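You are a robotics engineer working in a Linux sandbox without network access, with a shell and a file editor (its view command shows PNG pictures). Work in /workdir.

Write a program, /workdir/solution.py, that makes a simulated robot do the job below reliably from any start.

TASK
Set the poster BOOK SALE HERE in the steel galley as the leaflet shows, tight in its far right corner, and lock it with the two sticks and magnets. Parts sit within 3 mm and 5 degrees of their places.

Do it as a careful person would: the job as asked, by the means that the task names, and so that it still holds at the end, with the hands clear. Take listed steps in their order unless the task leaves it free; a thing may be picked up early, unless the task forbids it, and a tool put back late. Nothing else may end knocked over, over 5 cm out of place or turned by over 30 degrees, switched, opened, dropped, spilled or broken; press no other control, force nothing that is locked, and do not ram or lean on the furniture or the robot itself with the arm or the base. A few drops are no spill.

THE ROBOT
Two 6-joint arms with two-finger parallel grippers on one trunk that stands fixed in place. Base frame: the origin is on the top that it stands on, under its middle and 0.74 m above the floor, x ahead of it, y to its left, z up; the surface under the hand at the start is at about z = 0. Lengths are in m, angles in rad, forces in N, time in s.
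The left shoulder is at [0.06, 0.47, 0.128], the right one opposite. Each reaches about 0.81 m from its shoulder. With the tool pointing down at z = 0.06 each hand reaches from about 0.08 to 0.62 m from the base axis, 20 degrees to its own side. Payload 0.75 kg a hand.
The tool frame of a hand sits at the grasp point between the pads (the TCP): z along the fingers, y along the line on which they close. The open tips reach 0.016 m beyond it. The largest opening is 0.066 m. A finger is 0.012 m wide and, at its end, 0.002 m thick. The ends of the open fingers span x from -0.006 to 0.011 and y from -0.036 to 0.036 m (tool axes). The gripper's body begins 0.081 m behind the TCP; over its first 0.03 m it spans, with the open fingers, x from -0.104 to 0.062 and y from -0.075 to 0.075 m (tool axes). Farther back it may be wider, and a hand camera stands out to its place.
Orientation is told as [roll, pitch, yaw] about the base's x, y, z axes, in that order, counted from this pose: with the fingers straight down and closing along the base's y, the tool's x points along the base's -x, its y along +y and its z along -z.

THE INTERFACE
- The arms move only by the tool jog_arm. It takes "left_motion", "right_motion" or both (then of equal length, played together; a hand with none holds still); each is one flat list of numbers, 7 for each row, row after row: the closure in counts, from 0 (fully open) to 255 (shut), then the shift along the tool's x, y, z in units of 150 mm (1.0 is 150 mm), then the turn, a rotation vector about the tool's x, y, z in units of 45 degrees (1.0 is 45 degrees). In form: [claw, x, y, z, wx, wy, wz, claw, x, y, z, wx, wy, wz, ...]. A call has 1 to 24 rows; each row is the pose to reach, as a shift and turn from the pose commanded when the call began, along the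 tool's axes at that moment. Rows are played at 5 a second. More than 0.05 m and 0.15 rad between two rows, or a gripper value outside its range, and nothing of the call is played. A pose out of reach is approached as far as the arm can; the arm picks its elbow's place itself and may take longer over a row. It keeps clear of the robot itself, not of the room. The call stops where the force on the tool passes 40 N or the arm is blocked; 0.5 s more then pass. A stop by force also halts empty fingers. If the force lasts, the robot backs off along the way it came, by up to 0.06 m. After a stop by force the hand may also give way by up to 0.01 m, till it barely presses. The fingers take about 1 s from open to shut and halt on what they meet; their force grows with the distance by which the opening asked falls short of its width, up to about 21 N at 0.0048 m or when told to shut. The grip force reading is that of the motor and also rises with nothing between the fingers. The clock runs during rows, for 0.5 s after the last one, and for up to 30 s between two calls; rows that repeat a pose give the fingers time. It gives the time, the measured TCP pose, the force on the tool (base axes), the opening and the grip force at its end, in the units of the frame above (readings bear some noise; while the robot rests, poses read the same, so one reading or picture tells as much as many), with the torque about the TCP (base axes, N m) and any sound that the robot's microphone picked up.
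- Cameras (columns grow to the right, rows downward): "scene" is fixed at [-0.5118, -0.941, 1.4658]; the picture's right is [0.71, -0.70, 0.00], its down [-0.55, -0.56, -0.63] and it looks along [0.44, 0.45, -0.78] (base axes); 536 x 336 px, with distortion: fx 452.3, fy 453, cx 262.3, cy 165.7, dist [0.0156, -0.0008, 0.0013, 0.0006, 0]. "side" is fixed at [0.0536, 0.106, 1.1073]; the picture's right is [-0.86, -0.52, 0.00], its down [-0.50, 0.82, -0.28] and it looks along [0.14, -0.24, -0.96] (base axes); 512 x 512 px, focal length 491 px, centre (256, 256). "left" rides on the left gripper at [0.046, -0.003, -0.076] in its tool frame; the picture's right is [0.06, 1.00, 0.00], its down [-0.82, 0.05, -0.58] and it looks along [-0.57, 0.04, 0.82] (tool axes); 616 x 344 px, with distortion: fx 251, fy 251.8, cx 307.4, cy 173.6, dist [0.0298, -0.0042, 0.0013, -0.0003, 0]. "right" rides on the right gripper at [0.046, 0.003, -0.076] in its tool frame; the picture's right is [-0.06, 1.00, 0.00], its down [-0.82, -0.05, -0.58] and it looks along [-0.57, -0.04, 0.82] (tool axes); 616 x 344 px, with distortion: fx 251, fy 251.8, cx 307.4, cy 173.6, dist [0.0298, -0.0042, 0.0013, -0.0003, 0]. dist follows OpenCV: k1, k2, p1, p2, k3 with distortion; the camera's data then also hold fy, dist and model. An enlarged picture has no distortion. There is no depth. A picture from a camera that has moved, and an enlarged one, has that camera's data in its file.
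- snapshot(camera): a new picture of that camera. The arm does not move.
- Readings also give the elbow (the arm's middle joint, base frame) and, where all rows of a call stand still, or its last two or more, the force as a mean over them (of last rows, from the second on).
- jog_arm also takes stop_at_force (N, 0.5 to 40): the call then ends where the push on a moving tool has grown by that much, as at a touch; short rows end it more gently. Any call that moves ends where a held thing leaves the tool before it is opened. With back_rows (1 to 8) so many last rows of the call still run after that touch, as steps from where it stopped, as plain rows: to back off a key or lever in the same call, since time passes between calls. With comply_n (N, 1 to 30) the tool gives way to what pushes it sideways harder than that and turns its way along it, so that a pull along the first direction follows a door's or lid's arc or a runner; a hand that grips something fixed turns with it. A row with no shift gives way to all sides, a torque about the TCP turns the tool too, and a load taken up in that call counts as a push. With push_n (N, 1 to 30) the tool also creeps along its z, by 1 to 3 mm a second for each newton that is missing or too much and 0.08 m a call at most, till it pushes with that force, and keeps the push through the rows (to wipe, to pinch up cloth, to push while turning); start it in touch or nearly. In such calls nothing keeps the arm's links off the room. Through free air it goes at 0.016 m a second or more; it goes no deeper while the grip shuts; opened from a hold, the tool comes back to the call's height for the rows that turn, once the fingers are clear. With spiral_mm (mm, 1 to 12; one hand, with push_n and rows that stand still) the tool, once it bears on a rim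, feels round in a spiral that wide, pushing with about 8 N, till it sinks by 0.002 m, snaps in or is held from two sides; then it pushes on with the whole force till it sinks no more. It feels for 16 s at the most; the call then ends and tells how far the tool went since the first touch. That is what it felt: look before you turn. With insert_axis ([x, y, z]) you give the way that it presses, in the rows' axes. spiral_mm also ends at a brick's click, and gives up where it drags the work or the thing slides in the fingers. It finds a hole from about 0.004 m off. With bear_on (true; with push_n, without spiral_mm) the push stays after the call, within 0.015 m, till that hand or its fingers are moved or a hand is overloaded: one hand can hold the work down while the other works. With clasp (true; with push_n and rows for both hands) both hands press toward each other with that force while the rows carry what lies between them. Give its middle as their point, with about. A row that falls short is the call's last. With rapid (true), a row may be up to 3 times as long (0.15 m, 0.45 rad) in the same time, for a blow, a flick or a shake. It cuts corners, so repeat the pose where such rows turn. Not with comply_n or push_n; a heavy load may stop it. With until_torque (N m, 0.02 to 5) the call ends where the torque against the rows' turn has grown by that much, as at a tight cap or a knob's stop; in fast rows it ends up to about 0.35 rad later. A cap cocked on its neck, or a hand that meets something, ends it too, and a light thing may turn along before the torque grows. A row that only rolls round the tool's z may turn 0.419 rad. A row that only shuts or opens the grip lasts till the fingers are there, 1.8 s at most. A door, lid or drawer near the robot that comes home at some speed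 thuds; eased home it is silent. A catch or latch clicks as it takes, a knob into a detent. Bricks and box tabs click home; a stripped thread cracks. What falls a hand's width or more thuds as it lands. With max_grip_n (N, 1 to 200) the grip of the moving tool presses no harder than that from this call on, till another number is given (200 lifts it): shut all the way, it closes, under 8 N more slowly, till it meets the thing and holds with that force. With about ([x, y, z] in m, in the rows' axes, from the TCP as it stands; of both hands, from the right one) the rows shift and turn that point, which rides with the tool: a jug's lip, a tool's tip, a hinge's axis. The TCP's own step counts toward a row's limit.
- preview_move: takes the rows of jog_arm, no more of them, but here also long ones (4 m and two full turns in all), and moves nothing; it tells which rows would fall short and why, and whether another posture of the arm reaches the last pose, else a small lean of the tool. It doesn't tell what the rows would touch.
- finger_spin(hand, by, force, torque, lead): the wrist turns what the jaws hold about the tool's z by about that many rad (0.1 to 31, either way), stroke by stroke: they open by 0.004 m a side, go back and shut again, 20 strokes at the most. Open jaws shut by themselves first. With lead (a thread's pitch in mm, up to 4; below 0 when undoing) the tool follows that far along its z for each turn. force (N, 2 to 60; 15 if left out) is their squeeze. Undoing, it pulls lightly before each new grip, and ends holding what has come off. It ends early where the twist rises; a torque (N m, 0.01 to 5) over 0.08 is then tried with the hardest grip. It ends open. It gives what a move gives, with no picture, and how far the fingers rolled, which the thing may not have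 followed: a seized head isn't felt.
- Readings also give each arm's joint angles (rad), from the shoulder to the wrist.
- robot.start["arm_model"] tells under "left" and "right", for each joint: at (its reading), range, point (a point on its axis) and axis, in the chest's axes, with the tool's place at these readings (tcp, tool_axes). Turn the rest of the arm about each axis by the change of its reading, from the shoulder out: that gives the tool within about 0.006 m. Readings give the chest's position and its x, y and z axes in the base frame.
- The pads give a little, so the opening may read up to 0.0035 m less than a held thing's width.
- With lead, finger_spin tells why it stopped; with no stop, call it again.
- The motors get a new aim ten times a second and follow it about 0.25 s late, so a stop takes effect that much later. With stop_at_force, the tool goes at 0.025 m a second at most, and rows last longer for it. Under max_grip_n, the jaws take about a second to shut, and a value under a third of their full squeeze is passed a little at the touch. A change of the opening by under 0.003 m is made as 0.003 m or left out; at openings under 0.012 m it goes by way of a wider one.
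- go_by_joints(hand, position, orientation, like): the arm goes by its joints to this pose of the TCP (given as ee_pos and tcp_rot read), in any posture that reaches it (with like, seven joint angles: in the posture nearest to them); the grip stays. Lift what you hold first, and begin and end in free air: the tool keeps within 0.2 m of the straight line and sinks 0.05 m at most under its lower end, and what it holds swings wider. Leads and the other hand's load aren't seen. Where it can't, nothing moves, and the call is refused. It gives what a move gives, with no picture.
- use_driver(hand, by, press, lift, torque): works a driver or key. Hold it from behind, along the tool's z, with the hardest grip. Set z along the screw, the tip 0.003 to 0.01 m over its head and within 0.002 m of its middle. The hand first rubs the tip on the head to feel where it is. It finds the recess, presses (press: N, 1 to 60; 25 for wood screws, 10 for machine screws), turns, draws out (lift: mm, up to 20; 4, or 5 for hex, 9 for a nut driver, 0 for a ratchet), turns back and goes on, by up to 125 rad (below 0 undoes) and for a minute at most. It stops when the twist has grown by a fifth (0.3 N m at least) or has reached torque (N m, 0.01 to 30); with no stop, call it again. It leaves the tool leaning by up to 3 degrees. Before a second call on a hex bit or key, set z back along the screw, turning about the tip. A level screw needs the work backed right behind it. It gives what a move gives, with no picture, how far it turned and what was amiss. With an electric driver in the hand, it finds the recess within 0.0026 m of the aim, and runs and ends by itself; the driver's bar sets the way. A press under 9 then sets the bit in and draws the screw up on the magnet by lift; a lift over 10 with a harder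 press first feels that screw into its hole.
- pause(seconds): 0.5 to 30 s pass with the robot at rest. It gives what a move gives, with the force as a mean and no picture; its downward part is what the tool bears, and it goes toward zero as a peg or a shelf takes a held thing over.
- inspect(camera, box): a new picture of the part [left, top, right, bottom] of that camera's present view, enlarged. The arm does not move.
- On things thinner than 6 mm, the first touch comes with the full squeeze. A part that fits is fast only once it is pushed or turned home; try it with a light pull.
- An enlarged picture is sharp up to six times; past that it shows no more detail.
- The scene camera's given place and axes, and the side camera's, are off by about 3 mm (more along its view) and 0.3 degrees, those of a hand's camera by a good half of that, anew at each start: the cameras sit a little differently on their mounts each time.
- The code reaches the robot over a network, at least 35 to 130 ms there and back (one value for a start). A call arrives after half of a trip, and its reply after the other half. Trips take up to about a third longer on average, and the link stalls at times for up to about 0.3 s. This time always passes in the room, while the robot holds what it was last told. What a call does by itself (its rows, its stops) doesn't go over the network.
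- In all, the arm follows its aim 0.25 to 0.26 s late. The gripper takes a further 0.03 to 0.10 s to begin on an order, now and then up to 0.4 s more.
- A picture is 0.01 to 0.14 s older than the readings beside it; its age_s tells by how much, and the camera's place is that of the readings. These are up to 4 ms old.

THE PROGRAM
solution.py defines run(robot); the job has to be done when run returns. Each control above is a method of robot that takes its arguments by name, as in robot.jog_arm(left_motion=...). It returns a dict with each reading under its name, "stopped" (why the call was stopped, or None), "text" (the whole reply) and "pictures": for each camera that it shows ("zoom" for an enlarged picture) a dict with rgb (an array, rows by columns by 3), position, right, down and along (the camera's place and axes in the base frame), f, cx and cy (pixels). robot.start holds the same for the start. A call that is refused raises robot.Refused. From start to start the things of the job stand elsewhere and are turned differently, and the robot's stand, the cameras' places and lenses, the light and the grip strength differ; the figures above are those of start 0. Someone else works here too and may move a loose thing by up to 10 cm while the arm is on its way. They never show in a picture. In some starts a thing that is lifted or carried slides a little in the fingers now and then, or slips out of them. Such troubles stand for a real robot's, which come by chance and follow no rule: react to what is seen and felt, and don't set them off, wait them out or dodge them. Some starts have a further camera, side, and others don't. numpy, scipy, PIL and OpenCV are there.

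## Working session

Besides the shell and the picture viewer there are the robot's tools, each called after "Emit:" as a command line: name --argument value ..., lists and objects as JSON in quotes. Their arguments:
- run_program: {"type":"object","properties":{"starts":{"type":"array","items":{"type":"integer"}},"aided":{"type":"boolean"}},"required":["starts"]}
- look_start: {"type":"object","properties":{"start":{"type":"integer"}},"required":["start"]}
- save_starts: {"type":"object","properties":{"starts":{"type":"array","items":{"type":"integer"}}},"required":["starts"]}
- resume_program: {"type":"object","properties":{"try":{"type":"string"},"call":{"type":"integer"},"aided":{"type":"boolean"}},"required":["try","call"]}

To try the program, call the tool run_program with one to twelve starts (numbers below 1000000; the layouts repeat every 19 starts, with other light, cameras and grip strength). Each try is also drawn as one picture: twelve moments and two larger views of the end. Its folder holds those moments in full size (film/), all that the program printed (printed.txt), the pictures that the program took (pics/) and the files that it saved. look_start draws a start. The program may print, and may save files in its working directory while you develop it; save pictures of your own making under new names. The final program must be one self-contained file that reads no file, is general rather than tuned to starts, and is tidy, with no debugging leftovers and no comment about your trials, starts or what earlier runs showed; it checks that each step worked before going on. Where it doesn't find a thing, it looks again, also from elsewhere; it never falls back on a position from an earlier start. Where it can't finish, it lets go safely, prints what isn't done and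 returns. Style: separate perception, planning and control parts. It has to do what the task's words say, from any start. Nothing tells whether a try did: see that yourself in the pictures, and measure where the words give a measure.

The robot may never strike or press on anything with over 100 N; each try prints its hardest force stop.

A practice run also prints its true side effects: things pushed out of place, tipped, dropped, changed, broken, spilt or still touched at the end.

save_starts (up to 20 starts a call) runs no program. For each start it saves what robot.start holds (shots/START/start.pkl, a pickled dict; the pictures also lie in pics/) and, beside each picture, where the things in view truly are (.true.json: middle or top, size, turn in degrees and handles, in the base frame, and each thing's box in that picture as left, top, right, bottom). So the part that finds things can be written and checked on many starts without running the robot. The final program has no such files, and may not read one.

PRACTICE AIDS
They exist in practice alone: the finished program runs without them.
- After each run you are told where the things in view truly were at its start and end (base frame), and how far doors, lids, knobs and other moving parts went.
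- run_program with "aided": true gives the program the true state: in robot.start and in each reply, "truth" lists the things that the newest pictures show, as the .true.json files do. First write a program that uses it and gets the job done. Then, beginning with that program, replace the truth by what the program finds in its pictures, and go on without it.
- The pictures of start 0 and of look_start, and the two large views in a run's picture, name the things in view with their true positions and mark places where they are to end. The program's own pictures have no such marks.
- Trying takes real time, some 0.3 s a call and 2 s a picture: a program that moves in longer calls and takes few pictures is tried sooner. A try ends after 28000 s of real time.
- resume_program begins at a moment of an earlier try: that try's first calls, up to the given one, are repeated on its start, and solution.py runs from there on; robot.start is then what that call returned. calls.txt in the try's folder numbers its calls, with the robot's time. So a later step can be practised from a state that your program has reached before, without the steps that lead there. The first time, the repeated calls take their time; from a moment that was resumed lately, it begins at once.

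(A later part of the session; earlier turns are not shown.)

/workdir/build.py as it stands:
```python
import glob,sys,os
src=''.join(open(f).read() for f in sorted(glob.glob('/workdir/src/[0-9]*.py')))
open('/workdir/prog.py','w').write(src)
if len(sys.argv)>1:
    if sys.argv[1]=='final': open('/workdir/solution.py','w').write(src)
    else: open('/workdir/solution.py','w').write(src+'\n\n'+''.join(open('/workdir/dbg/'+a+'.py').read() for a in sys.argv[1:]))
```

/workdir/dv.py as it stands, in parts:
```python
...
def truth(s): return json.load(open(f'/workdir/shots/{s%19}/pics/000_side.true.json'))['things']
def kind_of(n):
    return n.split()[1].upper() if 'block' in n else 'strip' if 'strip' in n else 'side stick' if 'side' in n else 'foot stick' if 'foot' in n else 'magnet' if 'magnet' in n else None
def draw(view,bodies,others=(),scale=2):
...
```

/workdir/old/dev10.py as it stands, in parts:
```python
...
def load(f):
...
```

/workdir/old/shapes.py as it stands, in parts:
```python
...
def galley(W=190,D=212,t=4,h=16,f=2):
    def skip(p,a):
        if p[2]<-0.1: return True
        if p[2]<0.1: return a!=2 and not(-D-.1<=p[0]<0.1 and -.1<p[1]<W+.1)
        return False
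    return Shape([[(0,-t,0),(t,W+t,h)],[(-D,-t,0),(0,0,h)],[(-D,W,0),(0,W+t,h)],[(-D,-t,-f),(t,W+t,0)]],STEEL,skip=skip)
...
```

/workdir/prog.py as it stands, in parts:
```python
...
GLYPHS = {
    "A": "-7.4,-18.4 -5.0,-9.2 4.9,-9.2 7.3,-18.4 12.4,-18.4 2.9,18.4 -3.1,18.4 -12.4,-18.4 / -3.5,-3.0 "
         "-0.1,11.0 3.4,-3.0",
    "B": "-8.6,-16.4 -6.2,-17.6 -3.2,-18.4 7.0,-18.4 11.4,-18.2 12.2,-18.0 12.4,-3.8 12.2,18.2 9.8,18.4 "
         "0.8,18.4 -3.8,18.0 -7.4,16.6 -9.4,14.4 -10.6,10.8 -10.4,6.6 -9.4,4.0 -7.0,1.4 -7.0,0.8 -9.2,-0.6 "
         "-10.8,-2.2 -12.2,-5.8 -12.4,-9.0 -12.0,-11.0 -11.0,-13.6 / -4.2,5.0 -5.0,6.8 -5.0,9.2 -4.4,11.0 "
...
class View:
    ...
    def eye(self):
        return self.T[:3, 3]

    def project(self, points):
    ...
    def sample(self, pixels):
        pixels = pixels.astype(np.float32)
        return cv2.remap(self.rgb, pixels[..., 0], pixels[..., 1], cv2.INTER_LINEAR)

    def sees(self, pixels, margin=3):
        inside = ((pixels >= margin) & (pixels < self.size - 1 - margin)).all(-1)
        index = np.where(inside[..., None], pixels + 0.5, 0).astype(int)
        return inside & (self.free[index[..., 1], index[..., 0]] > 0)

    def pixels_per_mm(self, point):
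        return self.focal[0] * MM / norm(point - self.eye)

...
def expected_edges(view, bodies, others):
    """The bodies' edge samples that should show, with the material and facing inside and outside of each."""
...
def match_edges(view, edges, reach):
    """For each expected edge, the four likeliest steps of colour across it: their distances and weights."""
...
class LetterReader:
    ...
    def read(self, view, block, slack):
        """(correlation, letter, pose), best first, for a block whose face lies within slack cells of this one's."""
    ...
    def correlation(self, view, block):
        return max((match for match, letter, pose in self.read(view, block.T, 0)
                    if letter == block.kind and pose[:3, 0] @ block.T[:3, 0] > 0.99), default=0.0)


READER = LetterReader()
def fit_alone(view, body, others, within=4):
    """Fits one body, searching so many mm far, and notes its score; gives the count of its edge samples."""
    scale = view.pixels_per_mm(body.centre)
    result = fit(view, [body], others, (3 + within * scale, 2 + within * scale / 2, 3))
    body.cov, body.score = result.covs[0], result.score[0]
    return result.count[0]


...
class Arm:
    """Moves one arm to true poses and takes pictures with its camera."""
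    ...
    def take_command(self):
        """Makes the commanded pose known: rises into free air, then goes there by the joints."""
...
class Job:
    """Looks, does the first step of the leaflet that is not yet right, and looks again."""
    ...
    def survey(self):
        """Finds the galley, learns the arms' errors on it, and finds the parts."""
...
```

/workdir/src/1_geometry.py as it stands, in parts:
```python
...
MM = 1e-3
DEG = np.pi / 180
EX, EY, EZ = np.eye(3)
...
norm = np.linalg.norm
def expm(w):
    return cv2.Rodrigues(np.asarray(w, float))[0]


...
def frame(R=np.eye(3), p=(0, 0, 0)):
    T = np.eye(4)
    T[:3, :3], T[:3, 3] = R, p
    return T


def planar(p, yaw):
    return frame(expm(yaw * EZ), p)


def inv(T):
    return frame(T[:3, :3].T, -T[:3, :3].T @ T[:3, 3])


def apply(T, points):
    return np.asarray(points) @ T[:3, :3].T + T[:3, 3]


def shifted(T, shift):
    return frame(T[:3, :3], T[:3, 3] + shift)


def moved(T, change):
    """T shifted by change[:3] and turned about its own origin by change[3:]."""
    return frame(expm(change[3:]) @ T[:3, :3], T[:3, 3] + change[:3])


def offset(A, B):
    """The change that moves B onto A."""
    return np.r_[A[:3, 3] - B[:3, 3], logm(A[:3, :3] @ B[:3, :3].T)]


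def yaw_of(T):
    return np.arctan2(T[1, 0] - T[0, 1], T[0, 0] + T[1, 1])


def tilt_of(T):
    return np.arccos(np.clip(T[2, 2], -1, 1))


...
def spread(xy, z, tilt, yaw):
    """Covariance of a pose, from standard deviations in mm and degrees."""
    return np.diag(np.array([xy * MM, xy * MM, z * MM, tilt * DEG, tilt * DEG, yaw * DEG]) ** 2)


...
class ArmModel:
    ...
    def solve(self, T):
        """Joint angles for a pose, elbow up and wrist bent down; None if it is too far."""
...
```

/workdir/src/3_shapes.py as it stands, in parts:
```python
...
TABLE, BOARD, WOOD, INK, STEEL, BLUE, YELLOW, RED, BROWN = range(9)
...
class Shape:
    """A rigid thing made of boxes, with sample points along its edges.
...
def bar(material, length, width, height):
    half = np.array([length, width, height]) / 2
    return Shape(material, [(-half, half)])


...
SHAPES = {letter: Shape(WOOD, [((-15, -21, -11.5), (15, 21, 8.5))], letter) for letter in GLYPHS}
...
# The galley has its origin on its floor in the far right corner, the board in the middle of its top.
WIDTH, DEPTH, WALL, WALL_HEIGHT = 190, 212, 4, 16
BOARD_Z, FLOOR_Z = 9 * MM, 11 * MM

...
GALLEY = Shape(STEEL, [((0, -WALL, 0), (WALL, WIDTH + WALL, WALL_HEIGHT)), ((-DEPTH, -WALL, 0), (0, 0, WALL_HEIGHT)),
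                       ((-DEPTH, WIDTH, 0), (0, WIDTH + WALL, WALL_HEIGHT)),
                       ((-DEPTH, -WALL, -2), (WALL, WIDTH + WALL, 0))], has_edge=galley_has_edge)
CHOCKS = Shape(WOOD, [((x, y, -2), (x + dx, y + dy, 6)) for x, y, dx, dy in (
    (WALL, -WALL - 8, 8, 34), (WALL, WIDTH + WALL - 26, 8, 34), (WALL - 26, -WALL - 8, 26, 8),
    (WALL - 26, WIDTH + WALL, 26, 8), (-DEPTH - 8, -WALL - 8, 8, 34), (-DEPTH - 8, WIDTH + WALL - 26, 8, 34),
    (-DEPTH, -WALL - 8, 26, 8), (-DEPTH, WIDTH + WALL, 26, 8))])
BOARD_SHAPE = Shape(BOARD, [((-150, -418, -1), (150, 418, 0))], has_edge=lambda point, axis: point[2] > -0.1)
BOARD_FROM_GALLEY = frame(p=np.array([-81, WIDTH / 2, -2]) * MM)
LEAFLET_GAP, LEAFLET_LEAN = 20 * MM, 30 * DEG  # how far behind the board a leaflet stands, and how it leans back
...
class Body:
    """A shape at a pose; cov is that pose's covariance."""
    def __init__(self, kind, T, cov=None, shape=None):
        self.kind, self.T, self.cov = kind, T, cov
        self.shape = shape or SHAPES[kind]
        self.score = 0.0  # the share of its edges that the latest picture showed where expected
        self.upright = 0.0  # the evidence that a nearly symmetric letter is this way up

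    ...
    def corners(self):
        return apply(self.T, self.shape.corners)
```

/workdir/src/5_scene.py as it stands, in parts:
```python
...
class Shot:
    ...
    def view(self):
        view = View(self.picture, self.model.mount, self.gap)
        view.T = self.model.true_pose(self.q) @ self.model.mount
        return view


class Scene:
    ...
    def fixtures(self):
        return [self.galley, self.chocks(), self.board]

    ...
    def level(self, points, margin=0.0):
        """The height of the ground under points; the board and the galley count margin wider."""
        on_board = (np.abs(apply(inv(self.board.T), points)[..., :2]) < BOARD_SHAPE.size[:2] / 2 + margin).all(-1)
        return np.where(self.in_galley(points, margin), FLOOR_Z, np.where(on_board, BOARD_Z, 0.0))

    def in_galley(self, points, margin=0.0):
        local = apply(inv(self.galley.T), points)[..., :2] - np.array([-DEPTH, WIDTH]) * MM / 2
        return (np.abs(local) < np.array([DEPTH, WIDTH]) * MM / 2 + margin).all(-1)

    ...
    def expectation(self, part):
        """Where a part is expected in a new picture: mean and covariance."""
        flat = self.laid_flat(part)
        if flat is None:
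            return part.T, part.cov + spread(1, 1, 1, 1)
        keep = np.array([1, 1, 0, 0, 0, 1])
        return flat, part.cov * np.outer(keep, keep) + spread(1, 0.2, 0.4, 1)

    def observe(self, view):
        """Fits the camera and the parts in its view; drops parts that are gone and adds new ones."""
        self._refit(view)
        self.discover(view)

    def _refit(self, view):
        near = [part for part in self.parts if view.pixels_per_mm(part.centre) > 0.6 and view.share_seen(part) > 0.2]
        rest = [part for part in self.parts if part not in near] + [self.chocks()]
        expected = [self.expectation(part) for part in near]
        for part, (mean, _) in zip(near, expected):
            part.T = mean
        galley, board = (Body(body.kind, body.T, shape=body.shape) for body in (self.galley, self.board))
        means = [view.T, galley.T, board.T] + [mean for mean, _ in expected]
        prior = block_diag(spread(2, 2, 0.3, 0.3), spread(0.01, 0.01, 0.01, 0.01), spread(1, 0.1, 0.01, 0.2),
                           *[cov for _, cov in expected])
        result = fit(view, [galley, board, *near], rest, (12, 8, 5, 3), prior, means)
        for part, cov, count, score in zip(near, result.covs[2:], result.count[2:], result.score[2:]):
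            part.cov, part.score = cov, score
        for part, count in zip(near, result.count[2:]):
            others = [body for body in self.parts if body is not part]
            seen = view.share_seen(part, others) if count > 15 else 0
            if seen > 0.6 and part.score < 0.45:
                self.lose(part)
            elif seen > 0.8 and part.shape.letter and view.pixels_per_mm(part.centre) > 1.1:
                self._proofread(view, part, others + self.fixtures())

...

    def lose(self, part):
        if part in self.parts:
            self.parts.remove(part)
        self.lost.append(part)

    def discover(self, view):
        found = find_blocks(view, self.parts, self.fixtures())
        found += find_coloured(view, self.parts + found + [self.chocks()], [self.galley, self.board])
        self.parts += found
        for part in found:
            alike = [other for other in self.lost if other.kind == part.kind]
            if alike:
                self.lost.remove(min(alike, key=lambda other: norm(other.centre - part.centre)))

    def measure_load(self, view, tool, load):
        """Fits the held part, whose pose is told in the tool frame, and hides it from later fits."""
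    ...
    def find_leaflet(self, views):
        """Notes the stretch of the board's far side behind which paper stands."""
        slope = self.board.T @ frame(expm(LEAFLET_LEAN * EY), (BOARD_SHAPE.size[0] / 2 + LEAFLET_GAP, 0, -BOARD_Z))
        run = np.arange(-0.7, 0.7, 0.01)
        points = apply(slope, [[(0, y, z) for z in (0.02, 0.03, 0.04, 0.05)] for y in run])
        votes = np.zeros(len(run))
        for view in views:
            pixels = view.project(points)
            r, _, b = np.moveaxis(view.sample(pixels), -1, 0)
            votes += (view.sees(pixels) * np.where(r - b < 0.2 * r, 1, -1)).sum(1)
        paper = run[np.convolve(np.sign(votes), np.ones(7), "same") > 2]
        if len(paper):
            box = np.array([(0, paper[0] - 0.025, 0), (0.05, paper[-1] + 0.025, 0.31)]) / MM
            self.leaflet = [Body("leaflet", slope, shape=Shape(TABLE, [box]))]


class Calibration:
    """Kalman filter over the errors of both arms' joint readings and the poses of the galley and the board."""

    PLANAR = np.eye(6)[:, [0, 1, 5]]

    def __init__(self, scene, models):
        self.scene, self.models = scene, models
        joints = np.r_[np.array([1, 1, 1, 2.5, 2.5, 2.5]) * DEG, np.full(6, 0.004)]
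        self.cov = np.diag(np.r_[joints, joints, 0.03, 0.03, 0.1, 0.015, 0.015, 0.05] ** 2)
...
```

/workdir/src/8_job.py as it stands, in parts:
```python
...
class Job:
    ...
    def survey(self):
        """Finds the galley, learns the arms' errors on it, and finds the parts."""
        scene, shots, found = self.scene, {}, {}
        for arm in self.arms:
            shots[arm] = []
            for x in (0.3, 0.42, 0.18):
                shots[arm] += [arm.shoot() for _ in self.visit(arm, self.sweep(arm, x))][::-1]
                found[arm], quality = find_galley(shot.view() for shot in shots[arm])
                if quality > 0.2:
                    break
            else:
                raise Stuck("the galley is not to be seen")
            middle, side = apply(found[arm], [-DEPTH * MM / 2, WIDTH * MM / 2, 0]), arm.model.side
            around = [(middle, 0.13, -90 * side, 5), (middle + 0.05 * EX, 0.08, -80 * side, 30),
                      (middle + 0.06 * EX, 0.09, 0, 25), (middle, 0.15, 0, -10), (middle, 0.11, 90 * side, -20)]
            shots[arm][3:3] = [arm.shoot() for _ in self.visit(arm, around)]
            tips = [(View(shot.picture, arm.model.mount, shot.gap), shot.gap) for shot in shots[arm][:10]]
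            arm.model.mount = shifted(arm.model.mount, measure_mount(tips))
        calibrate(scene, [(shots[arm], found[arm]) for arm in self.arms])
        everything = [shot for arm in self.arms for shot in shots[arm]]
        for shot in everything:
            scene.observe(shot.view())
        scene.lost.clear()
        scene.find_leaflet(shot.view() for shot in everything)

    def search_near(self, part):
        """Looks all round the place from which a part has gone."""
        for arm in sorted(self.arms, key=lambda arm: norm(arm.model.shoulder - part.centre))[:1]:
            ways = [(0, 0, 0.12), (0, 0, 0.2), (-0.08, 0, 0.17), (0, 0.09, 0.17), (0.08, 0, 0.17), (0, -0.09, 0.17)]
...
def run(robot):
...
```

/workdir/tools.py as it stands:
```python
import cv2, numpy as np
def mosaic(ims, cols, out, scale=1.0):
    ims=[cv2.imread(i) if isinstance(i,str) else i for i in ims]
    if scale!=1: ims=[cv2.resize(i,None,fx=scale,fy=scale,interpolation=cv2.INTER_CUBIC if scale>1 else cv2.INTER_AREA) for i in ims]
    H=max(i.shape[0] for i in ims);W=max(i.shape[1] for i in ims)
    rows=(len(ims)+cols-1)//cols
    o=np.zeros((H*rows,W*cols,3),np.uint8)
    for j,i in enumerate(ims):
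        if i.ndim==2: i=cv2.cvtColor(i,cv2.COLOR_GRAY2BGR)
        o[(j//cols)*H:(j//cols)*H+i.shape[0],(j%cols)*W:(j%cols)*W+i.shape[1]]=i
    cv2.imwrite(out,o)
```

```bash
cd /workdir; ls runs/008_start0/pics | head -12; cat runs/008_start0/log.txt | cut -c1-150 | head -60
cat >> dv.py <<'EOF'
import glob
def load_calls(d):
    f=open(d+'/calls.pkl','rb'); start=pickle.load(f); calls=[]
    while True:
        try: calls.append(pickle.load(f))
        except EOFError: break
    files=sorted(glob.glob(d+'/pics/*.png'))
    files=[x for x in files if x.endswith(('_left.png','_right.png'))]
    n=sum(len(c[2]['pictures']) for c in calls if isinstance(c[2],dict))
    files=files[len(files)-n:] if len(files)>=n else files
    i=0
    for c in calls:
        if isinstance(c[2],dict):
            for p in c[2]['pictures'].values(): p['file']=files[i] if i<len(files) else None; i+=1
    return start,calls
def with_rgb(p):
    p=dict(p); p['rgb']=cv2.imread(p['file'])[:,:,::-1].copy(); assert int(p['rgb'].sum())==p['sum']; return p
class End(BaseException): pass
class Replay:
    class Refused(Exception): pass
    def __init__(s,d,until=10**9,strict=True): s.start,s.calls=load_calls(d); s.n=0; s.until=until; s.npic=0; s.t=0; s.strict=strict
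    def __getattr__(s,name):
        def call(**kw):
            while not s.strict and s.n<len(s.calls) and name=='snapshot' and s.calls[s.n][0]!=name: s.n+=1
            if s.n>=min(s.until,len(s.calls)): raise End()
            if s.calls[s.n][0]!=name:
                if s.strict: print('diverged at',s.n); raise End()
                return s.last
            n,k,r=s.calls[s.n]; s.n+=1
            if isinstance(r,str): raise s.Refused(r)
            r=dict(r); r['pictures']={c:with_rgb(p) for c,p in r['pictures'].items()}; s.npic+=len(r['pictures'])
            if name!='snapshot': s.last=r; s.t=r['t']
            return r
        return call
def compare(scene,s,verbose=False):
    T=[t for t in truth(s) if kind_of(t['name'])]; used=[]; errs=[]; out=[]
    for t in T:
        k=kind_of(t['name']); c=[p for p in scene.parts if p.kind==k and norm(p.centre-t['centre'])<0.03]
        if not c: out.append(f"MISSING {k} {t['centre']} tilt {t['tilt']}"); continue
        p=min(c,key=lambda p:norm(p.centre-t['centre'])); used.append(p); per=360 if k in GLYPHS and k!='O' else 180
        dy=(yaw_of(p.T)/DEG-t['yaw']+per/2)%per-per/2; e=(p.centre-t['centre'])*1e3; errs.append(np.r_[e,dy if abs(dy)<90 else 0])
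        if verbose or norm(e)>9 or abs(dy)>6 or abs(tilt_of(p.T)/DEG-t['tilt'])>4: out.append(f"{k} e={e.round(1)} dyaw={dy:.0f} tilt {tilt_of(p.T)/DEG:.0f}/{t['tilt']} sc {p.score:.2f}")
    errs=np.array(errs)
    print(s,'mean',errs.mean(0),'sd',errs.std(0),'extra',[(p.kind,(p.centre*1e3).round().astype(int).tolist(),round(tilt_of(p.T)/DEG)) for p in scene.parts if p not in used]); 
    for o in out: print('    ',o)
EOF
cat > t2.py <<'EOF'
from dv import *
for d in sys.argv[1:]:
    s=int(d.split('start')[1]); rb=Replay(d,strict=False); job=Job(rb); t=time.time()
    shots=[]; o=Arm.shoot
    def shoot(self): shots.append(o(self)); return shots[-1]
    Arm.shoot=shoot
    for a in job.arms: a.take_command()
    job.survey(); Arm.shoot=o
    sc=job.scene
    print('galley',sc.galley.centre*1e3,round(yaw_of(sc.galley.T)/DEG,2),'board',(inv(sc.galley.T)@sc.board.T)[:2,3]*1e3,[l.shape.boxes[0,:,1] for l in sc.leaflet],'t %.1f'%(time.time()-t))
    for a in job.arms: print(a.model.errors[:6]/DEG,a.model.errors[6:]*100,(a.model.mount-a.model.read_mount)[:3,3]*1e3)
    compare(sc,s)
    pickle.dump((shots,sc.galley.T,sc.board.T,[(p.kind,p.T) for p in sc.parts]),open(f'tmp/shots{s}.pkl','wb'))
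EOF
python t2.py runs/008_start*
```

```text
000_left.json
000_left.png
000_right.json
000_right.png
000_scene.json
000_scene.png
000_side.json
000_side.png
006_right.json
006_right.png
009_right.json
009_right.png
[3 p0 t6]    follow l [-85.8 410.5 -12.4] to [259.9 470.  187.9] miss [ 0.7 -0.8  0.5] rot 0.2  gap 66.0
[4 p0 t10]    follow r [ -39.5 -289.1  -21.3] to [ 300. -540.  235.] miss [-0.5  0.3  0.8] rot 0.1  gap 66.0
[6 p1 t11]    follow r [ 2.8 73.9 -0.7] to [ 300. -465.  235.] miss [-0.6  0.5  0.6] rot 0.2  gap 66.0
[8 p2 t13]    follow r [ 2.2 73.7 -0.6] to [ 300. -390.  235.] miss [-0.3 -0.1 -0.8] rot 0.1  gap 66.0
[10 p3 t15]    follow r [ 2.1 74.3  0.9] to [ 300. -315.  235.] miss [-1.5 -0.2 -0.1] rot 0.1  gap 66.0
[12 p4 t17]    follow r [ 3.1 74.3  0.3] to [ 300. -240.  235.] miss [0.4 1.3 0.4] rot 0.2  gap 66.0
[14 p5 t18]    follow r [ 1.7 73.  -0.7] to [ 300. -165.  235.] miss [ 0.7  1.  -0.7] rot 0.3  gap 66.0
[16 p6 t20]    follow r [-1.  53.4  0.8] to [ 297.9 -109.9  235. ] miss [-0.2 -1.   0. ] rot 0.2  gap 66.0
[18 p7 t22]    follow r [-4.6 -4.5 -0. ] to [ 291.3 -114.6  235. ] miss [ 0.9  0.1 -1.8] rot 0.2  gap 66.0
[20 p8 t24]    follow r [-2.2 14.1  2. ] to [288.  -99.6 235. ] miss [ 0.3 -0.5  0.9] rot 0.2  gap 66.0
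[22 p9 t26]    follow r [  55.4   40.1 -104.6] to [342.  -55.2 130. ] miss [-0.3 -0.1 -2.2] rot 0.3  gap 66.0
[24 p10 t28]    follow r [ 46.4 -42.3 -48.8] to [387.5 -89.6  80. ] miss [-1.   0.2  0.1] rot 0.3  gap 66.0
[26 p11 t33]    follow r [-7.8 29.8  9.5] to [380.  -63.8  90. ] miss [ 1.5  0.4 -0.5] rot 0.2  gap 66.0
[28 p12 t35]    follow r [-14.3 -19.9  59.1] to [357.2 -83.2 150. ] miss [-0.   0.4  0.5] rot 0.2  gap 66.0
[30 p13 t39]    follow r [-21.1  -9.5 -41.7] to [342.  -83.8 110. ] miss [ 0.8 -0.2  0.2] rot 0.2  gap 66.0
[32 p14 t44]    follow r [ -78.3 -375.8   80.2] to [ 260.3 -470.   187.9] miss [-0.   1.2  0.7] rot 0.3  gap 66.0
[33 p14 t47]    follow l [36.1 64.7 45.8] to [300. 540. 235.] miss [-0.3  0.9 -0.3] rot 0.2  gap 66.0
[35 p15 t49]    follow l [  0.6 -75.5   0.6] to [300. 465. 235.] miss [ 0.1  0.7 -0.7] rot 0.3  gap 66.0
[37 p16 t51]    follow l [  0.1 -74.8   0.9] to [300. 390. 235.] miss [1.  1.4 0. ] rot 0.3  gap 66.0
[39 p17 t52]    follow l [ -1.1 -75.6   0.4] to [300. 315. 235.] miss [-0.2 -0.1 -0.9] rot 0.1  gap 66.0
[41 p18 t54]    follow l [  0.2 -74.5   0.9] to [300. 240. 235.] miss [-0.9  0.8  0.5] rot 0.3  gap 66.0
[43 p19 t56]    follow l [  1.1 -75.2  -0.1] to [300. 165. 235.] miss [ 0.3  0.7 -0.5] rot 0.2  gap 66.0
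[45 p20 t58]    follow l [ -2.2 -55.3   0.4] to [297.9 109.9 235. ] miss [-0.8  0.1 -0.2] rot 0.1  gap 66.0
[47 p21 t59]    follow l [-5.9  5.   0.4] to [291.2 114.6 235. ] miss [0.3 0.8 0.7] rot 0.2  gap 66.0
[49 p22 t61]    follow l [ -3.5 -15.2  -0.4] to [287.9  99.5 235. ] miss [ 0.4  0.2 -0.8] rot 0.1  gap 66.0
[51 p23 t63]    follow l [  27.2  -80.7 -103. ] to [315.5  14.6 130. ] miss [-0.3 -0.5 -1.7] rot 0.2  gap 66.0
[53 p24 t66]    follow l [ 59.5 -76.7 -48.8] to [375.5 -70.1  80. ] miss [-1.3  0.3 -3.8] rot 0.4  gap 66.0
[55 p25 t70]    follow l [-23.9  47.6  14. ] to [353.  -17.3  90. ] miss [ 0.1 -0.3 -1.3] rot 0.1  gap 66.0
[57 p26 t72]    follow l [-18.   79.3  60.4] to [324.8  62.1 150. ] miss [ 1.3 -0.1  0.8] rot 0.3  gap 66.0
[59 p27 t76]    follow l [  -4.7 -109.7  -42. ] to [327.5 -56.1 110. ] miss [-0.7  0.1  0.4] rot 0.2  gap 66.0
[60 p28 t76] [[  0.    3.6   0.    1.3]
 [ 35.9   6.   18.6  -1.9]
 [ 16.9  -1.2  20.1   1.2]
 [ 97.    2.3  -2.9  -0.9]
 [ 44.4   3.2 -14.6  -0.3]
 [  0.    3.9  -0.    1.7]]
[60 p28 t76] [[  0.    3.3   0.   -0.4]
 [ 31.2   6.7  18.7   0.6]
 [ 17.4   1.5  23.4   2.1]
 [129.6   3.8   3.1  -0.8]
 [ 91.7   5.1   8.8  -1.4]
 [  0.    3.3  -0.   -0.1]]
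[61 p28 t90]    follow l [-62.2 514.9  77.2] to [259.9 470.  187.9] miss [-0.4  0.5  0.1] rot 0.1  gap 66.0
galley [ 436.64 -181.03   11.  ] -0.02 board [-78.6   95.11] [array([-0.72,  0.72])] t 7.9
[ 0.54  0.19  0.33 -2.12  1.09 -0.18] [-0.48 -0.03 -0.52 -0.07  0.33 -0.15] [-3.52 -0.36  0.9 ]
[-1.02 -0.17  0.03  2.87  1.17  3.47] [-0.09 -0.19 -0.21  0.27  0.69  0.  ] [ 1.47  0.68 -1.23]
0 mean [-2.41 -0.85 -1.4   0.12] sd [1.68 0.81 1.63 0.58] extra [('magnet', [369, 275, 22], 0), ('L', [582, -216, 14], 30), ('F', [330, -241, 20], 0), ('magnet', [375, -436, 22], 0), ('P', [252, 196, 20], 0)]
     strip e=[ 3.5 -2.4 -6.2] dyaw=0 tilt 97/0 sc 0.70
     S e=[-3.1  0.4 -0.7] dyaw=180 tilt 0/0 sc 0.47
galley [ 443.85 -125.65   11.  ] 0.2 board [-78.95  93.23] [array([-0.72,  0.72])] t 8.5
[-0.16  0.21 -0.3   1.17 -1.    1.47] [-0.37  0.08  0.05  0.35  0.62 -0.1 ] [-2.23 -0.84 -0.32]
[ 0.23  0.13  0.34 -2.53  0.12  0.95] [-1.34  0.04 -0.75 -0.63  0.45 -0.41] [-2.25 -1.29  1.88]
1 mean [ 3.96  3.86 -0.5  -0.2 ] sd [1.24 1.37 0.75 0.54] extra [('magnet', [506, 292, 24], 1), ('F', [338, -185, 20], 0), ('L', [587, -150, 19], 31), ('magnet', [387, -490, 10], 113), ('P', [258, 250, 21], 0)]
     L e=[2.2 2.5 1.6] dyaw=-0 tilt 5/0 sc 0.65
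galley [442.6  -25.66  11.  ] 1.0 board [-78.68  93.62] [array([-0.72,  0.72])] t 8.6
[ 0.82  0.26  0.23 -0.9  -1.4   3.81] [-0.46  0.05 -0.97 -0.37  0.5  -0.14] [ 0.77  0.24 -2.23]
[-1.86 -0.68  0.84  2.42  1.28  0.22] [-0.67  0.46 -0.21 -0.04  0.17 -0.15] [-2.29 -2.05  0.23]
2 mean [2.16 2.6  0.18 0.68] sd [4.93 2.31 3.42 1.02] extra [('F', [338, -86, 20], 0), ('magnet', [446, 410, 21], 132), ('L', [606, -195, 17], 24), ('magnet', [381, -338, 23], 2), ('P', [252, 348, 21], 0)]
     K e=[11.5 -0.1 11.9] dyaw=-1 tilt 12/0 sc 0.63
     E e=[7.7 5.  1.4] dyaw=1 tilt 3/0 sc 0.81
galley [ 439.73 -126.33   11.  ] 0.23 board [-79.11  93.08] [array([-0.72,  0.72])] t 7.9
[-0.77  0.11 -0.08  1.91  0.89 -0.76] [-0.29 -0.01 -0.07  0.18  0.18 -0.12] [ 0.52 -0.47  0.05]
[-1.28 -0.53  0.99  2.27  0.85  1.33] [-0.6   0.14 -1.32 -0.23  0.15 -0.11] [-0.88 -0.08 -0.64]
3 mean [ 0.11  3.1  -1.33 -0.69] sd [1.68 1.26 1.79 4.83] extra [('magnet', [480, 266, 22], 0), ('F', [334, -186, 20], 0), ('magnet', [390, -418, 22], 0), ('P', [253, 249, 21], 0)]
     O e=[-4.   3.8 -5.5] dyaw=4 tilt 0/27 sc 0.67
     strip e=[ 3.3  3.  -6.1] dyaw=-19 tilt 117/0 sc 0.49
```

```bash
cd /workdir; cat > ba.py <<'EOF'
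from dv import *
import scipy.sparse as sp, scipy.sparse.linalg as sl
def shapes(d):
    W,D,t,H,fz,bx,by,bz=d
    he=lambda p,a: True if p[2]>fz+0.1 else (p[2]>fz-0.1 and a[2]==0 and p[0]<0.1 and -0.1<p[1]<W+0.1)
    G=Shape(STEEL,[((0,-t,fz),(t,W+t,H)),((-D,-t,fz),(0,0,H)),((-D,W,fz),(0,W+t,H)),((-D,-t,fz-2),(t,W+t,fz))],has_edge=he)
    B=Shape(BOARD,[((-bx,-by,bz-1),(bx,by,bz))],has_edge=lambda p,a:p[2]>bz-0.1)
    return G,B
for s in map(int,sys.argv[1:]):
    shots,GT,BT,parts=pickle.load(open(f'tmp/shots{s}.pkl','rb'))
    dims=np.array([190,212,4,16,0,150,418,0.])
    P=[];tp=[]
    for t in truth(s):
        k=kind_of(t['name'])
        if not k or t['tilt']>1 or k=='magnet': continue
        c=[T for kk,T in parts if kk==k and norm(T[:3,3]-t['centre'])<0.02]
        if not c: continue
        z=(0.009 if t['centre'][2]>0.015 else 0)-SHAPES[k].corners[:,2].min()
        P.append(Body(k,planar([*c[0][:2,3],z],np.radians(t['yaw'])))); tp.append(planar([*t['centre'][:2],z],np.radians(t['yaw'])))
    V=[sh.view() for sh in shots]; V0=[v.T for v in V]
    g=Body('g',GT,shape=GALLEY); b=Body('b',BT,shape=BOARD_SHAPE); bodies=[g,b]+P
    N=8+6*len(bodies)+6*len(V); o=8+6*len(bodies)
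    for it,reach in enumerate((8,6,5,4,3,3,3,3)):
        g.shape,b.shape=shapes(dims); A=np.zeros((N,N)); y=np.zeros(N)
        for vi,v in enumerate(V):
            e=expected_edges(v,bodies,[Body('c',g.T,shape=CHOCKS)])
            k=np.array([v.pixels_per_mm(p)>0.5 for p in e.points])
            d,w,tr=match_edges(v,e,reach); width=max(reach/3,.8); l=w*np.exp(-.5*(d/width)**2); tot=l.sum(1); aim=(l*d).sum(1)/np.maximum(tot,1e-9); wt=tr*tot/(tot+.1)*k
            slope=np.stack([((v.project(e.points+1e-5*a)-e.pixels)*e.across).sum(1)/1e-5 for a in np.eye(3)],1)
            J=np.zeros((len(d),N)); J[:,o+6*vi:o+6*vi+6]=-np.c_[slope,np.cross(e.points-v.eye,slope)]
            for i,bd in enumerate(bodies):
                m=e.owner==i; J[m,8+6*i:14+6*i]=np.c_[slope[m],np.cross(e.points[m]-bd.centre,slope[m])]
            m=e.owner==0; L=apply(inv(g.T),e.points)*1e3; W,D=dims[:2]; S=slope*1e-3
            J[:,0]=m*(L[:,1]>W/2)*S[:,1]; J[:,1]=-1.*m*(L[:,0]<-D/2)*S[:,0]
            J[:,2]=m*((L[:,0]>.1)*S[:,0]+(1.*(L[:,1]>W+.1)-(L[:,1]<-.1))*S[:,1]); J[:,3]=m*(L[:,2]>dims[4]+.1)*S[:,2]; J[:,4]=m*(L[:,2]<dims[4]+.1)*S[:,2]
            m=e.owner==1; L=apply(inv(b.T),e.points)*1e3
            J[:,5]=m*np.sign(L[:,0])*S[:,0]; J[:,6]=m*np.sign(L[:,1])*S[:,1]; J[:,7]=m*S[:,2]
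            A+=(J.T*wt)@J; y+=J.T@(wt*aim)
            I=np.linalg.inv(spread(4,4,.6,.6)); sl_=slice(o+6*vi,o+6*vi+6); A[sl_,sl_]+=I; y[sl_]-=I@offset(v.T,V0[vi])
        A[:8,:8]+=np.eye(8)*0.01
        for i,bd in enumerate(bodies):
            I=np.linalg.inv(spread(50,.001,.001,10) if i<2 else spread(.3,.02,.02,.3)); sl_=slice(8+6*i,14+6*i); A[sl_,sl_]+=I
            if i>=2: y[sl_]-=I@offset(bd.T,tp[i-2])
        x=np.linalg.solve(A,y); dims+=x[:8]
        for i,th in enumerate(bodies+V): th.T=moved(th.T,x[8+6*i:14+6*i])
    print(s,dims,'galley',g.centre*1e3,round(yaw_of(g.T)/DEG,2),'board',b.centre*1e3,round(yaw_of(b.T)/DEG,2))
    pickle.dump(([v.T for v in V],g.T,b.T,dims),open(f'tmp/ba{s}.pkl','wb'))
    if s==0: mosaic([draw(V[i],bodies,[Body('c',g.T,shape=CHOCKS)]) for i in (3,5,6,18)],2,'tmp/a.png',0.8)
EOF
python ba.py 0 1 2 3
```

```text
0 [192.05 211.71   3.98  17.76   2.14 150.03 420.48  -0.53] galley [ 438.73 -181.07   11.  ] -0.03 board [359.94 -85.16   9.  ] 0.0
1 [191.88 211.75   4.    17.57   1.91 149.94 420.66  -0.5 ] galley [ 438.9  -130.83   11.  ] -0.0 board [359.96 -34.84   9.  ] 0.0
2 [191.98 211.66   4.14  17.59   1.87 149.98 420.97  -0.67] galley [438.72 -30.76  11.  ] 0.04 board [359.9   65.25   9.  ] 0.01
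3 [191.95 211.87   3.97  17.67   2.09 150.21 420.67  -0.67] galley [ 439.02 -130.98   11.  ] -0.01 board [360.01 -35.11   9.  ] -0.02
```

View /workdir/tmp/a.png

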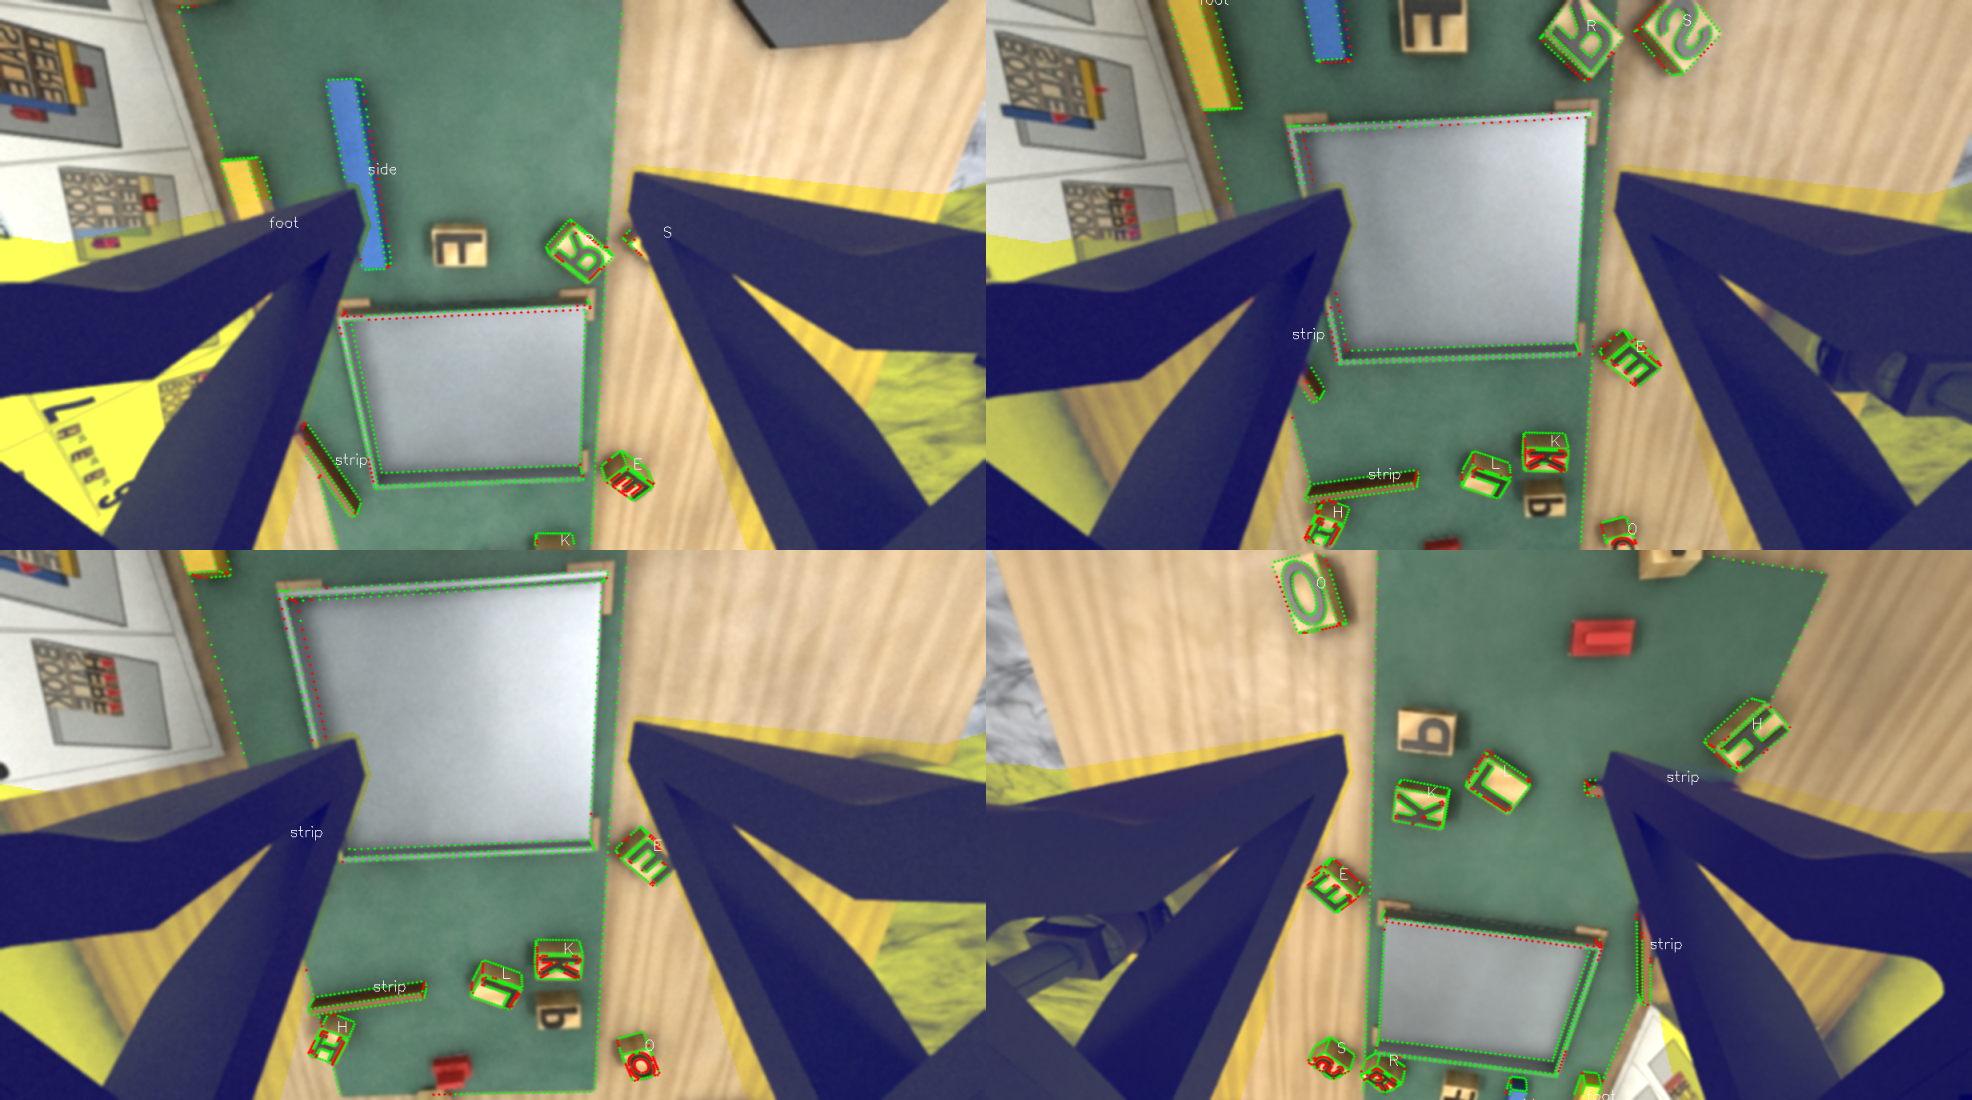

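```bash
cd /workdir
python - <<'EOF'
p='/workdir/src/3_shapes.py'; s=open(p).read()
s=s.replace("WIDTH, DEPTH, WALL, WALL_HEIGHT = 190, 212, 4, 16","WIDTH, DEPTH, WALL, WALL_HEIGHT = 192, 212, 4, 16")
s=s.replace("BOARD_Z, FLOOR_Z = 9 * MM, 11 * MM","BOARD_Z, FLOOR_Z = 9 * MM, 13 * MM")
s=s.replace("((-DEPTH, -WALL, -2), (WALL, WIDTH + WALL, 0))","((-DEPTH, -WALL, -4), (WALL, WIDTH + WALL, 0))")
s=s.replace("((x, y, -2), (x + dx, y + dy, 6))","((x, y, -4), (x + dx, y + dy, 2))")
s=s.replace("((-150, -418, -1), (150, 418, 0))","((-150, -421, -1), (150, 421, 0))").replace("np.array([-81, WIDTH / 2, -2])","np.array([-79, WIDTH / 2, -4])")
s=s.replace("self.upright = 0.0  # the evidence that a nearly symmetric letter is this way up","self.belief = 0.0  # the evidence for this pose against one that looks much the same")
open(p,'w').write(s)
p='/workdir/src/5_scene.py'; s=open(p).read()
a=s.index("            elif seen > 0.8 and part.shape.letter"); b=s.index("    def lose(self")
s=s[:a]+'''            elif part.shape.letter and seen > 0.8 and view.pixels_per_mm(part.centre) > 1.1:
                self._proofread(view, part)
                if part.kind in ("S", "H"):
                    self._weigh(view, part, part.T @ planar((0, 0, 0), np.pi), others)
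            elif part.shape.is_bar and seen > 0.4 and not self.in_galley(part.centre) or seen > 0.4 and part.shape.is_bar and part.belief < 1:
                self._weigh(view, part, self._rolled(part), others)

    @staticmethod
    def _proofread(view, block):
        match, letter, pose = READER.read(view, block.T, 0)[0]
        if match > max(0.7, READER.correlation(view, block) + 0.08):
            block.kind, block.shape, block.T = letter, SHAPES[letter], pose

    def _rolled(self, bar):
        """A lying bar stood up, or a standing one laid down."""
        T = max((bar.T @ frame(expm(roll * DEG * EX)) for roll in (90, -90)), key=lambda T: T[2, 2])
        corners = apply(T, bar.shape.corners)
        return shifted(T, (self.level(corners) - corners[:, 2]).max() * EZ)

    def _weigh(self, view, part, rival, others):
        """Gathers evidence between the part's pose and a rival one, and keeps the likelier."""
        ways = [Body(part.kind, T, spread(2, 2, 2, 1)) for T in (part.T, rival)]
        for way in ways:
            way.T, way.cov = self.expectation(way)
            fit_alone(view, way, others + self.fixtures(), 3 * part.shape.is_bar)
        part.belief += (ways[0].score - ways[1].score) * view.pixels_per_mm(part.centre) ** 2
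        if part.belief < 0:
            part.T, part.cov, part.belief = ways[1].T, ways[1].cov, -part.belief

'''+s[b:]
s=s.replace("elif part.shape.is_bar and seen > 0.4 and not self.in_galley(part.centre) or seen > 0.4 and part.shape.is_bar and part.belief < 1:","elif part.shape.is_bar and seen > 0.4 and part.belief < 2:")
s=s.replace('''        self.parts += found
        for part in found:
''','''        for part in found:
            if any((np.abs(apply(inv(sheet.T), part.centre) - sheet.shape.boxes[0].mean(0))
                    < sheet.shape.size / 2 + [0, 0, 0.1]).all() for sheet in self.leaflet):
                continue
            self.parts.append(part)
''')
a=s.index("        run = np.arange(-0.7, 0.7, 0.01)"); b=s.index("class Calibration")
s=s[:a]+'''        run = np.arange(-0.47, 0.47, 0.01)
        points = apply(slope, [[(0, y, z) for z in (0.02, 0.03, 0.04, 0.05)] for y in run])
        votes = np.zeros(len(run))
        for view in views:
            pixels = view.project(points)
            r, _, b = np.moveaxis(view.sample(pixels), -1, 0)
            seen = view.sees(pixels) & (np.abs(points[..., 1] - view.eye[1]) < 0.5 * view.eye[2])
            votes += (seen * np.where(r - b < 0.2 * r, 1, -1)).sum(1)
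        paper = run[np.convolve(np.sign(votes), np.ones(7), "same") > 2]
        if len(paper):
            box = np.array([(0, paper[0] - 0.03, 0), (0.25, paper[-1] + 0.03, 0.31)]) / MM
            self.leaflet = [Body("leaflet", slope, shape=Shape(TABLE, [box]))]


'''+s[b:]
open(p,'w').write(s)
p='/workdir/src/8_job.py'; s=open(p).read()
s=s.replace('''        for shot in everything:
            scene.observe(shot.view())
        scene.lost.clear()
        scene.find_leaflet(shot.view() for shot in everything)
''','''        scene.find_leaflet(shot.view() for shot in everything)
        for shot in everything:
            scene.observe(shot.view())
        scene.lost.clear()
''')
open(p,'w').write(s)
EOF
python t2.py runs/008_start*
```

```text
galley [ 433.45 -183.47   13.  ] -0.11 board [-79.01  95.38] [array([-0.42,  0.03])] t 11.1
[ 0.21  0.13 -0.06 -1.71  1.89 -0.23] [ 0.23  0.09 -0.33  0.14 -0.    0.13] [-3.52 -0.36  0.9 ]
[-1.05 -0.45  0.11  3.27  1.22  3.42] [ 0.58 -0.21  0.16  0.32  0.23  0.11] [ 1.47  0.68 -1.23]
0 mean [-5.52 -2.55 -0.88  0.02] sd [1.1  0.61 0.88 0.6 ] extra [('magnet', [367, 274, 22], 0), ('F', [327, -245, 21], 0), ('magnet', [372, -438, 21], 0), ('P', [249, 195, 20], 0)]
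     S e=[-7.2 -3.3 -0.4] dyaw=-180 tilt 0/0 sc 0.46
galley [ 440.12 -126.14   13.  ] 0.21 board [-79.03  96.26] [array([-0.42,  0.03])] t 7.7
[-0.16  0.08 -0.56  1.63 -0.51  1.49] [ 0.05 -0.12  0.28  0.34  0.22  0.01] [-2.23 -0.84 -0.32]
[ 0.12  0.01  0.15 -2.1   0.65  1.09] [-0.14  0.08 -0.48 -0.01 -0.03  0.01] [-2.25 -1.29  1.88]
1 mean [ 0.5   3.99 -0.33 -0.16] sd [1.3  0.66 0.56 0.52] extra [('magnet', [502, 293, 25], 2), ('F', [334, -188, 21], 0), ('magnet', [384, -490, 10], 114), ('P', [254, 250, 21], 0)]
galley [438.3 -28.2  13. ] 0.74 board [-79.03  96.4 ] [array([-0.42,  0.03])] t 8.3
[ 0.64 -0.08  0.27 -0.27 -0.99  3.86] [ 0.34  0.08 -0.63  0.07  0.06  0.09] [ 0.77  0.24 -2.23]
[-1.87 -0.29  0.04  2.84  2.17  0.12] [-0.06  0.08 -0.04  0.2  -0.2  -0.01] [-2.29 -2.05  0.23]
2 mean [-1.47  1.22  0.74  0.47] sd [4.22 1.66 3.77 1.01] extra [('F', [333, -90, 21], 0), ('magnet', [377, -340, 22], 1), ('P', [249, 347, 21], 0), ('magnet', [448, 402, 22], 0)]
     O e=[-8.3 -1.3 -3.5] dyaw=-0 tilt 2/0 sc 0.83
     K e=[ 7.9  0.5 14.6] dyaw=-2 tilt 11/0 sc 0.63
galley [ 436.39 -128.75   13.  ] 0.15 board [-79.25  96.01] [array([-0.42,  0.03])] t 12.8
[-0.99 -0.17  0.    2.35  1.35 -0.82] [ 0.24  0.04 -0.02  0.26 -0.25  0.04] [ 0.52 -0.47  0.05]
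[-1.35 -0.42  0.55  2.74  1.33  1.27] [ 0.37 -0.06 -0.92  0.11 -0.39  0.1 ] [-0.88 -0.08 -0.64]
3 mean [-3.02  1.91 -1.03 -0.75] sd [1.43 0.94 1.55 4.87] extra [('magnet', [477, 265, 22], 0), ('F', [331, -190, 21], 0), ('magnet', [387, -419, 21], 0), ('P', [250, 249, 21], 0)]
     O e=[-6.5  4.5 -4.6] dyaw=4 tilt 1/27 sc 0.67
     strip e=[ 0.   2.6 -5.4] dyaw=-19 tilt 118/0 sc 0.50
     H e=[-2.3  2.3 -1.2] dyaw=179 tilt 1/0 sc 0.58
```

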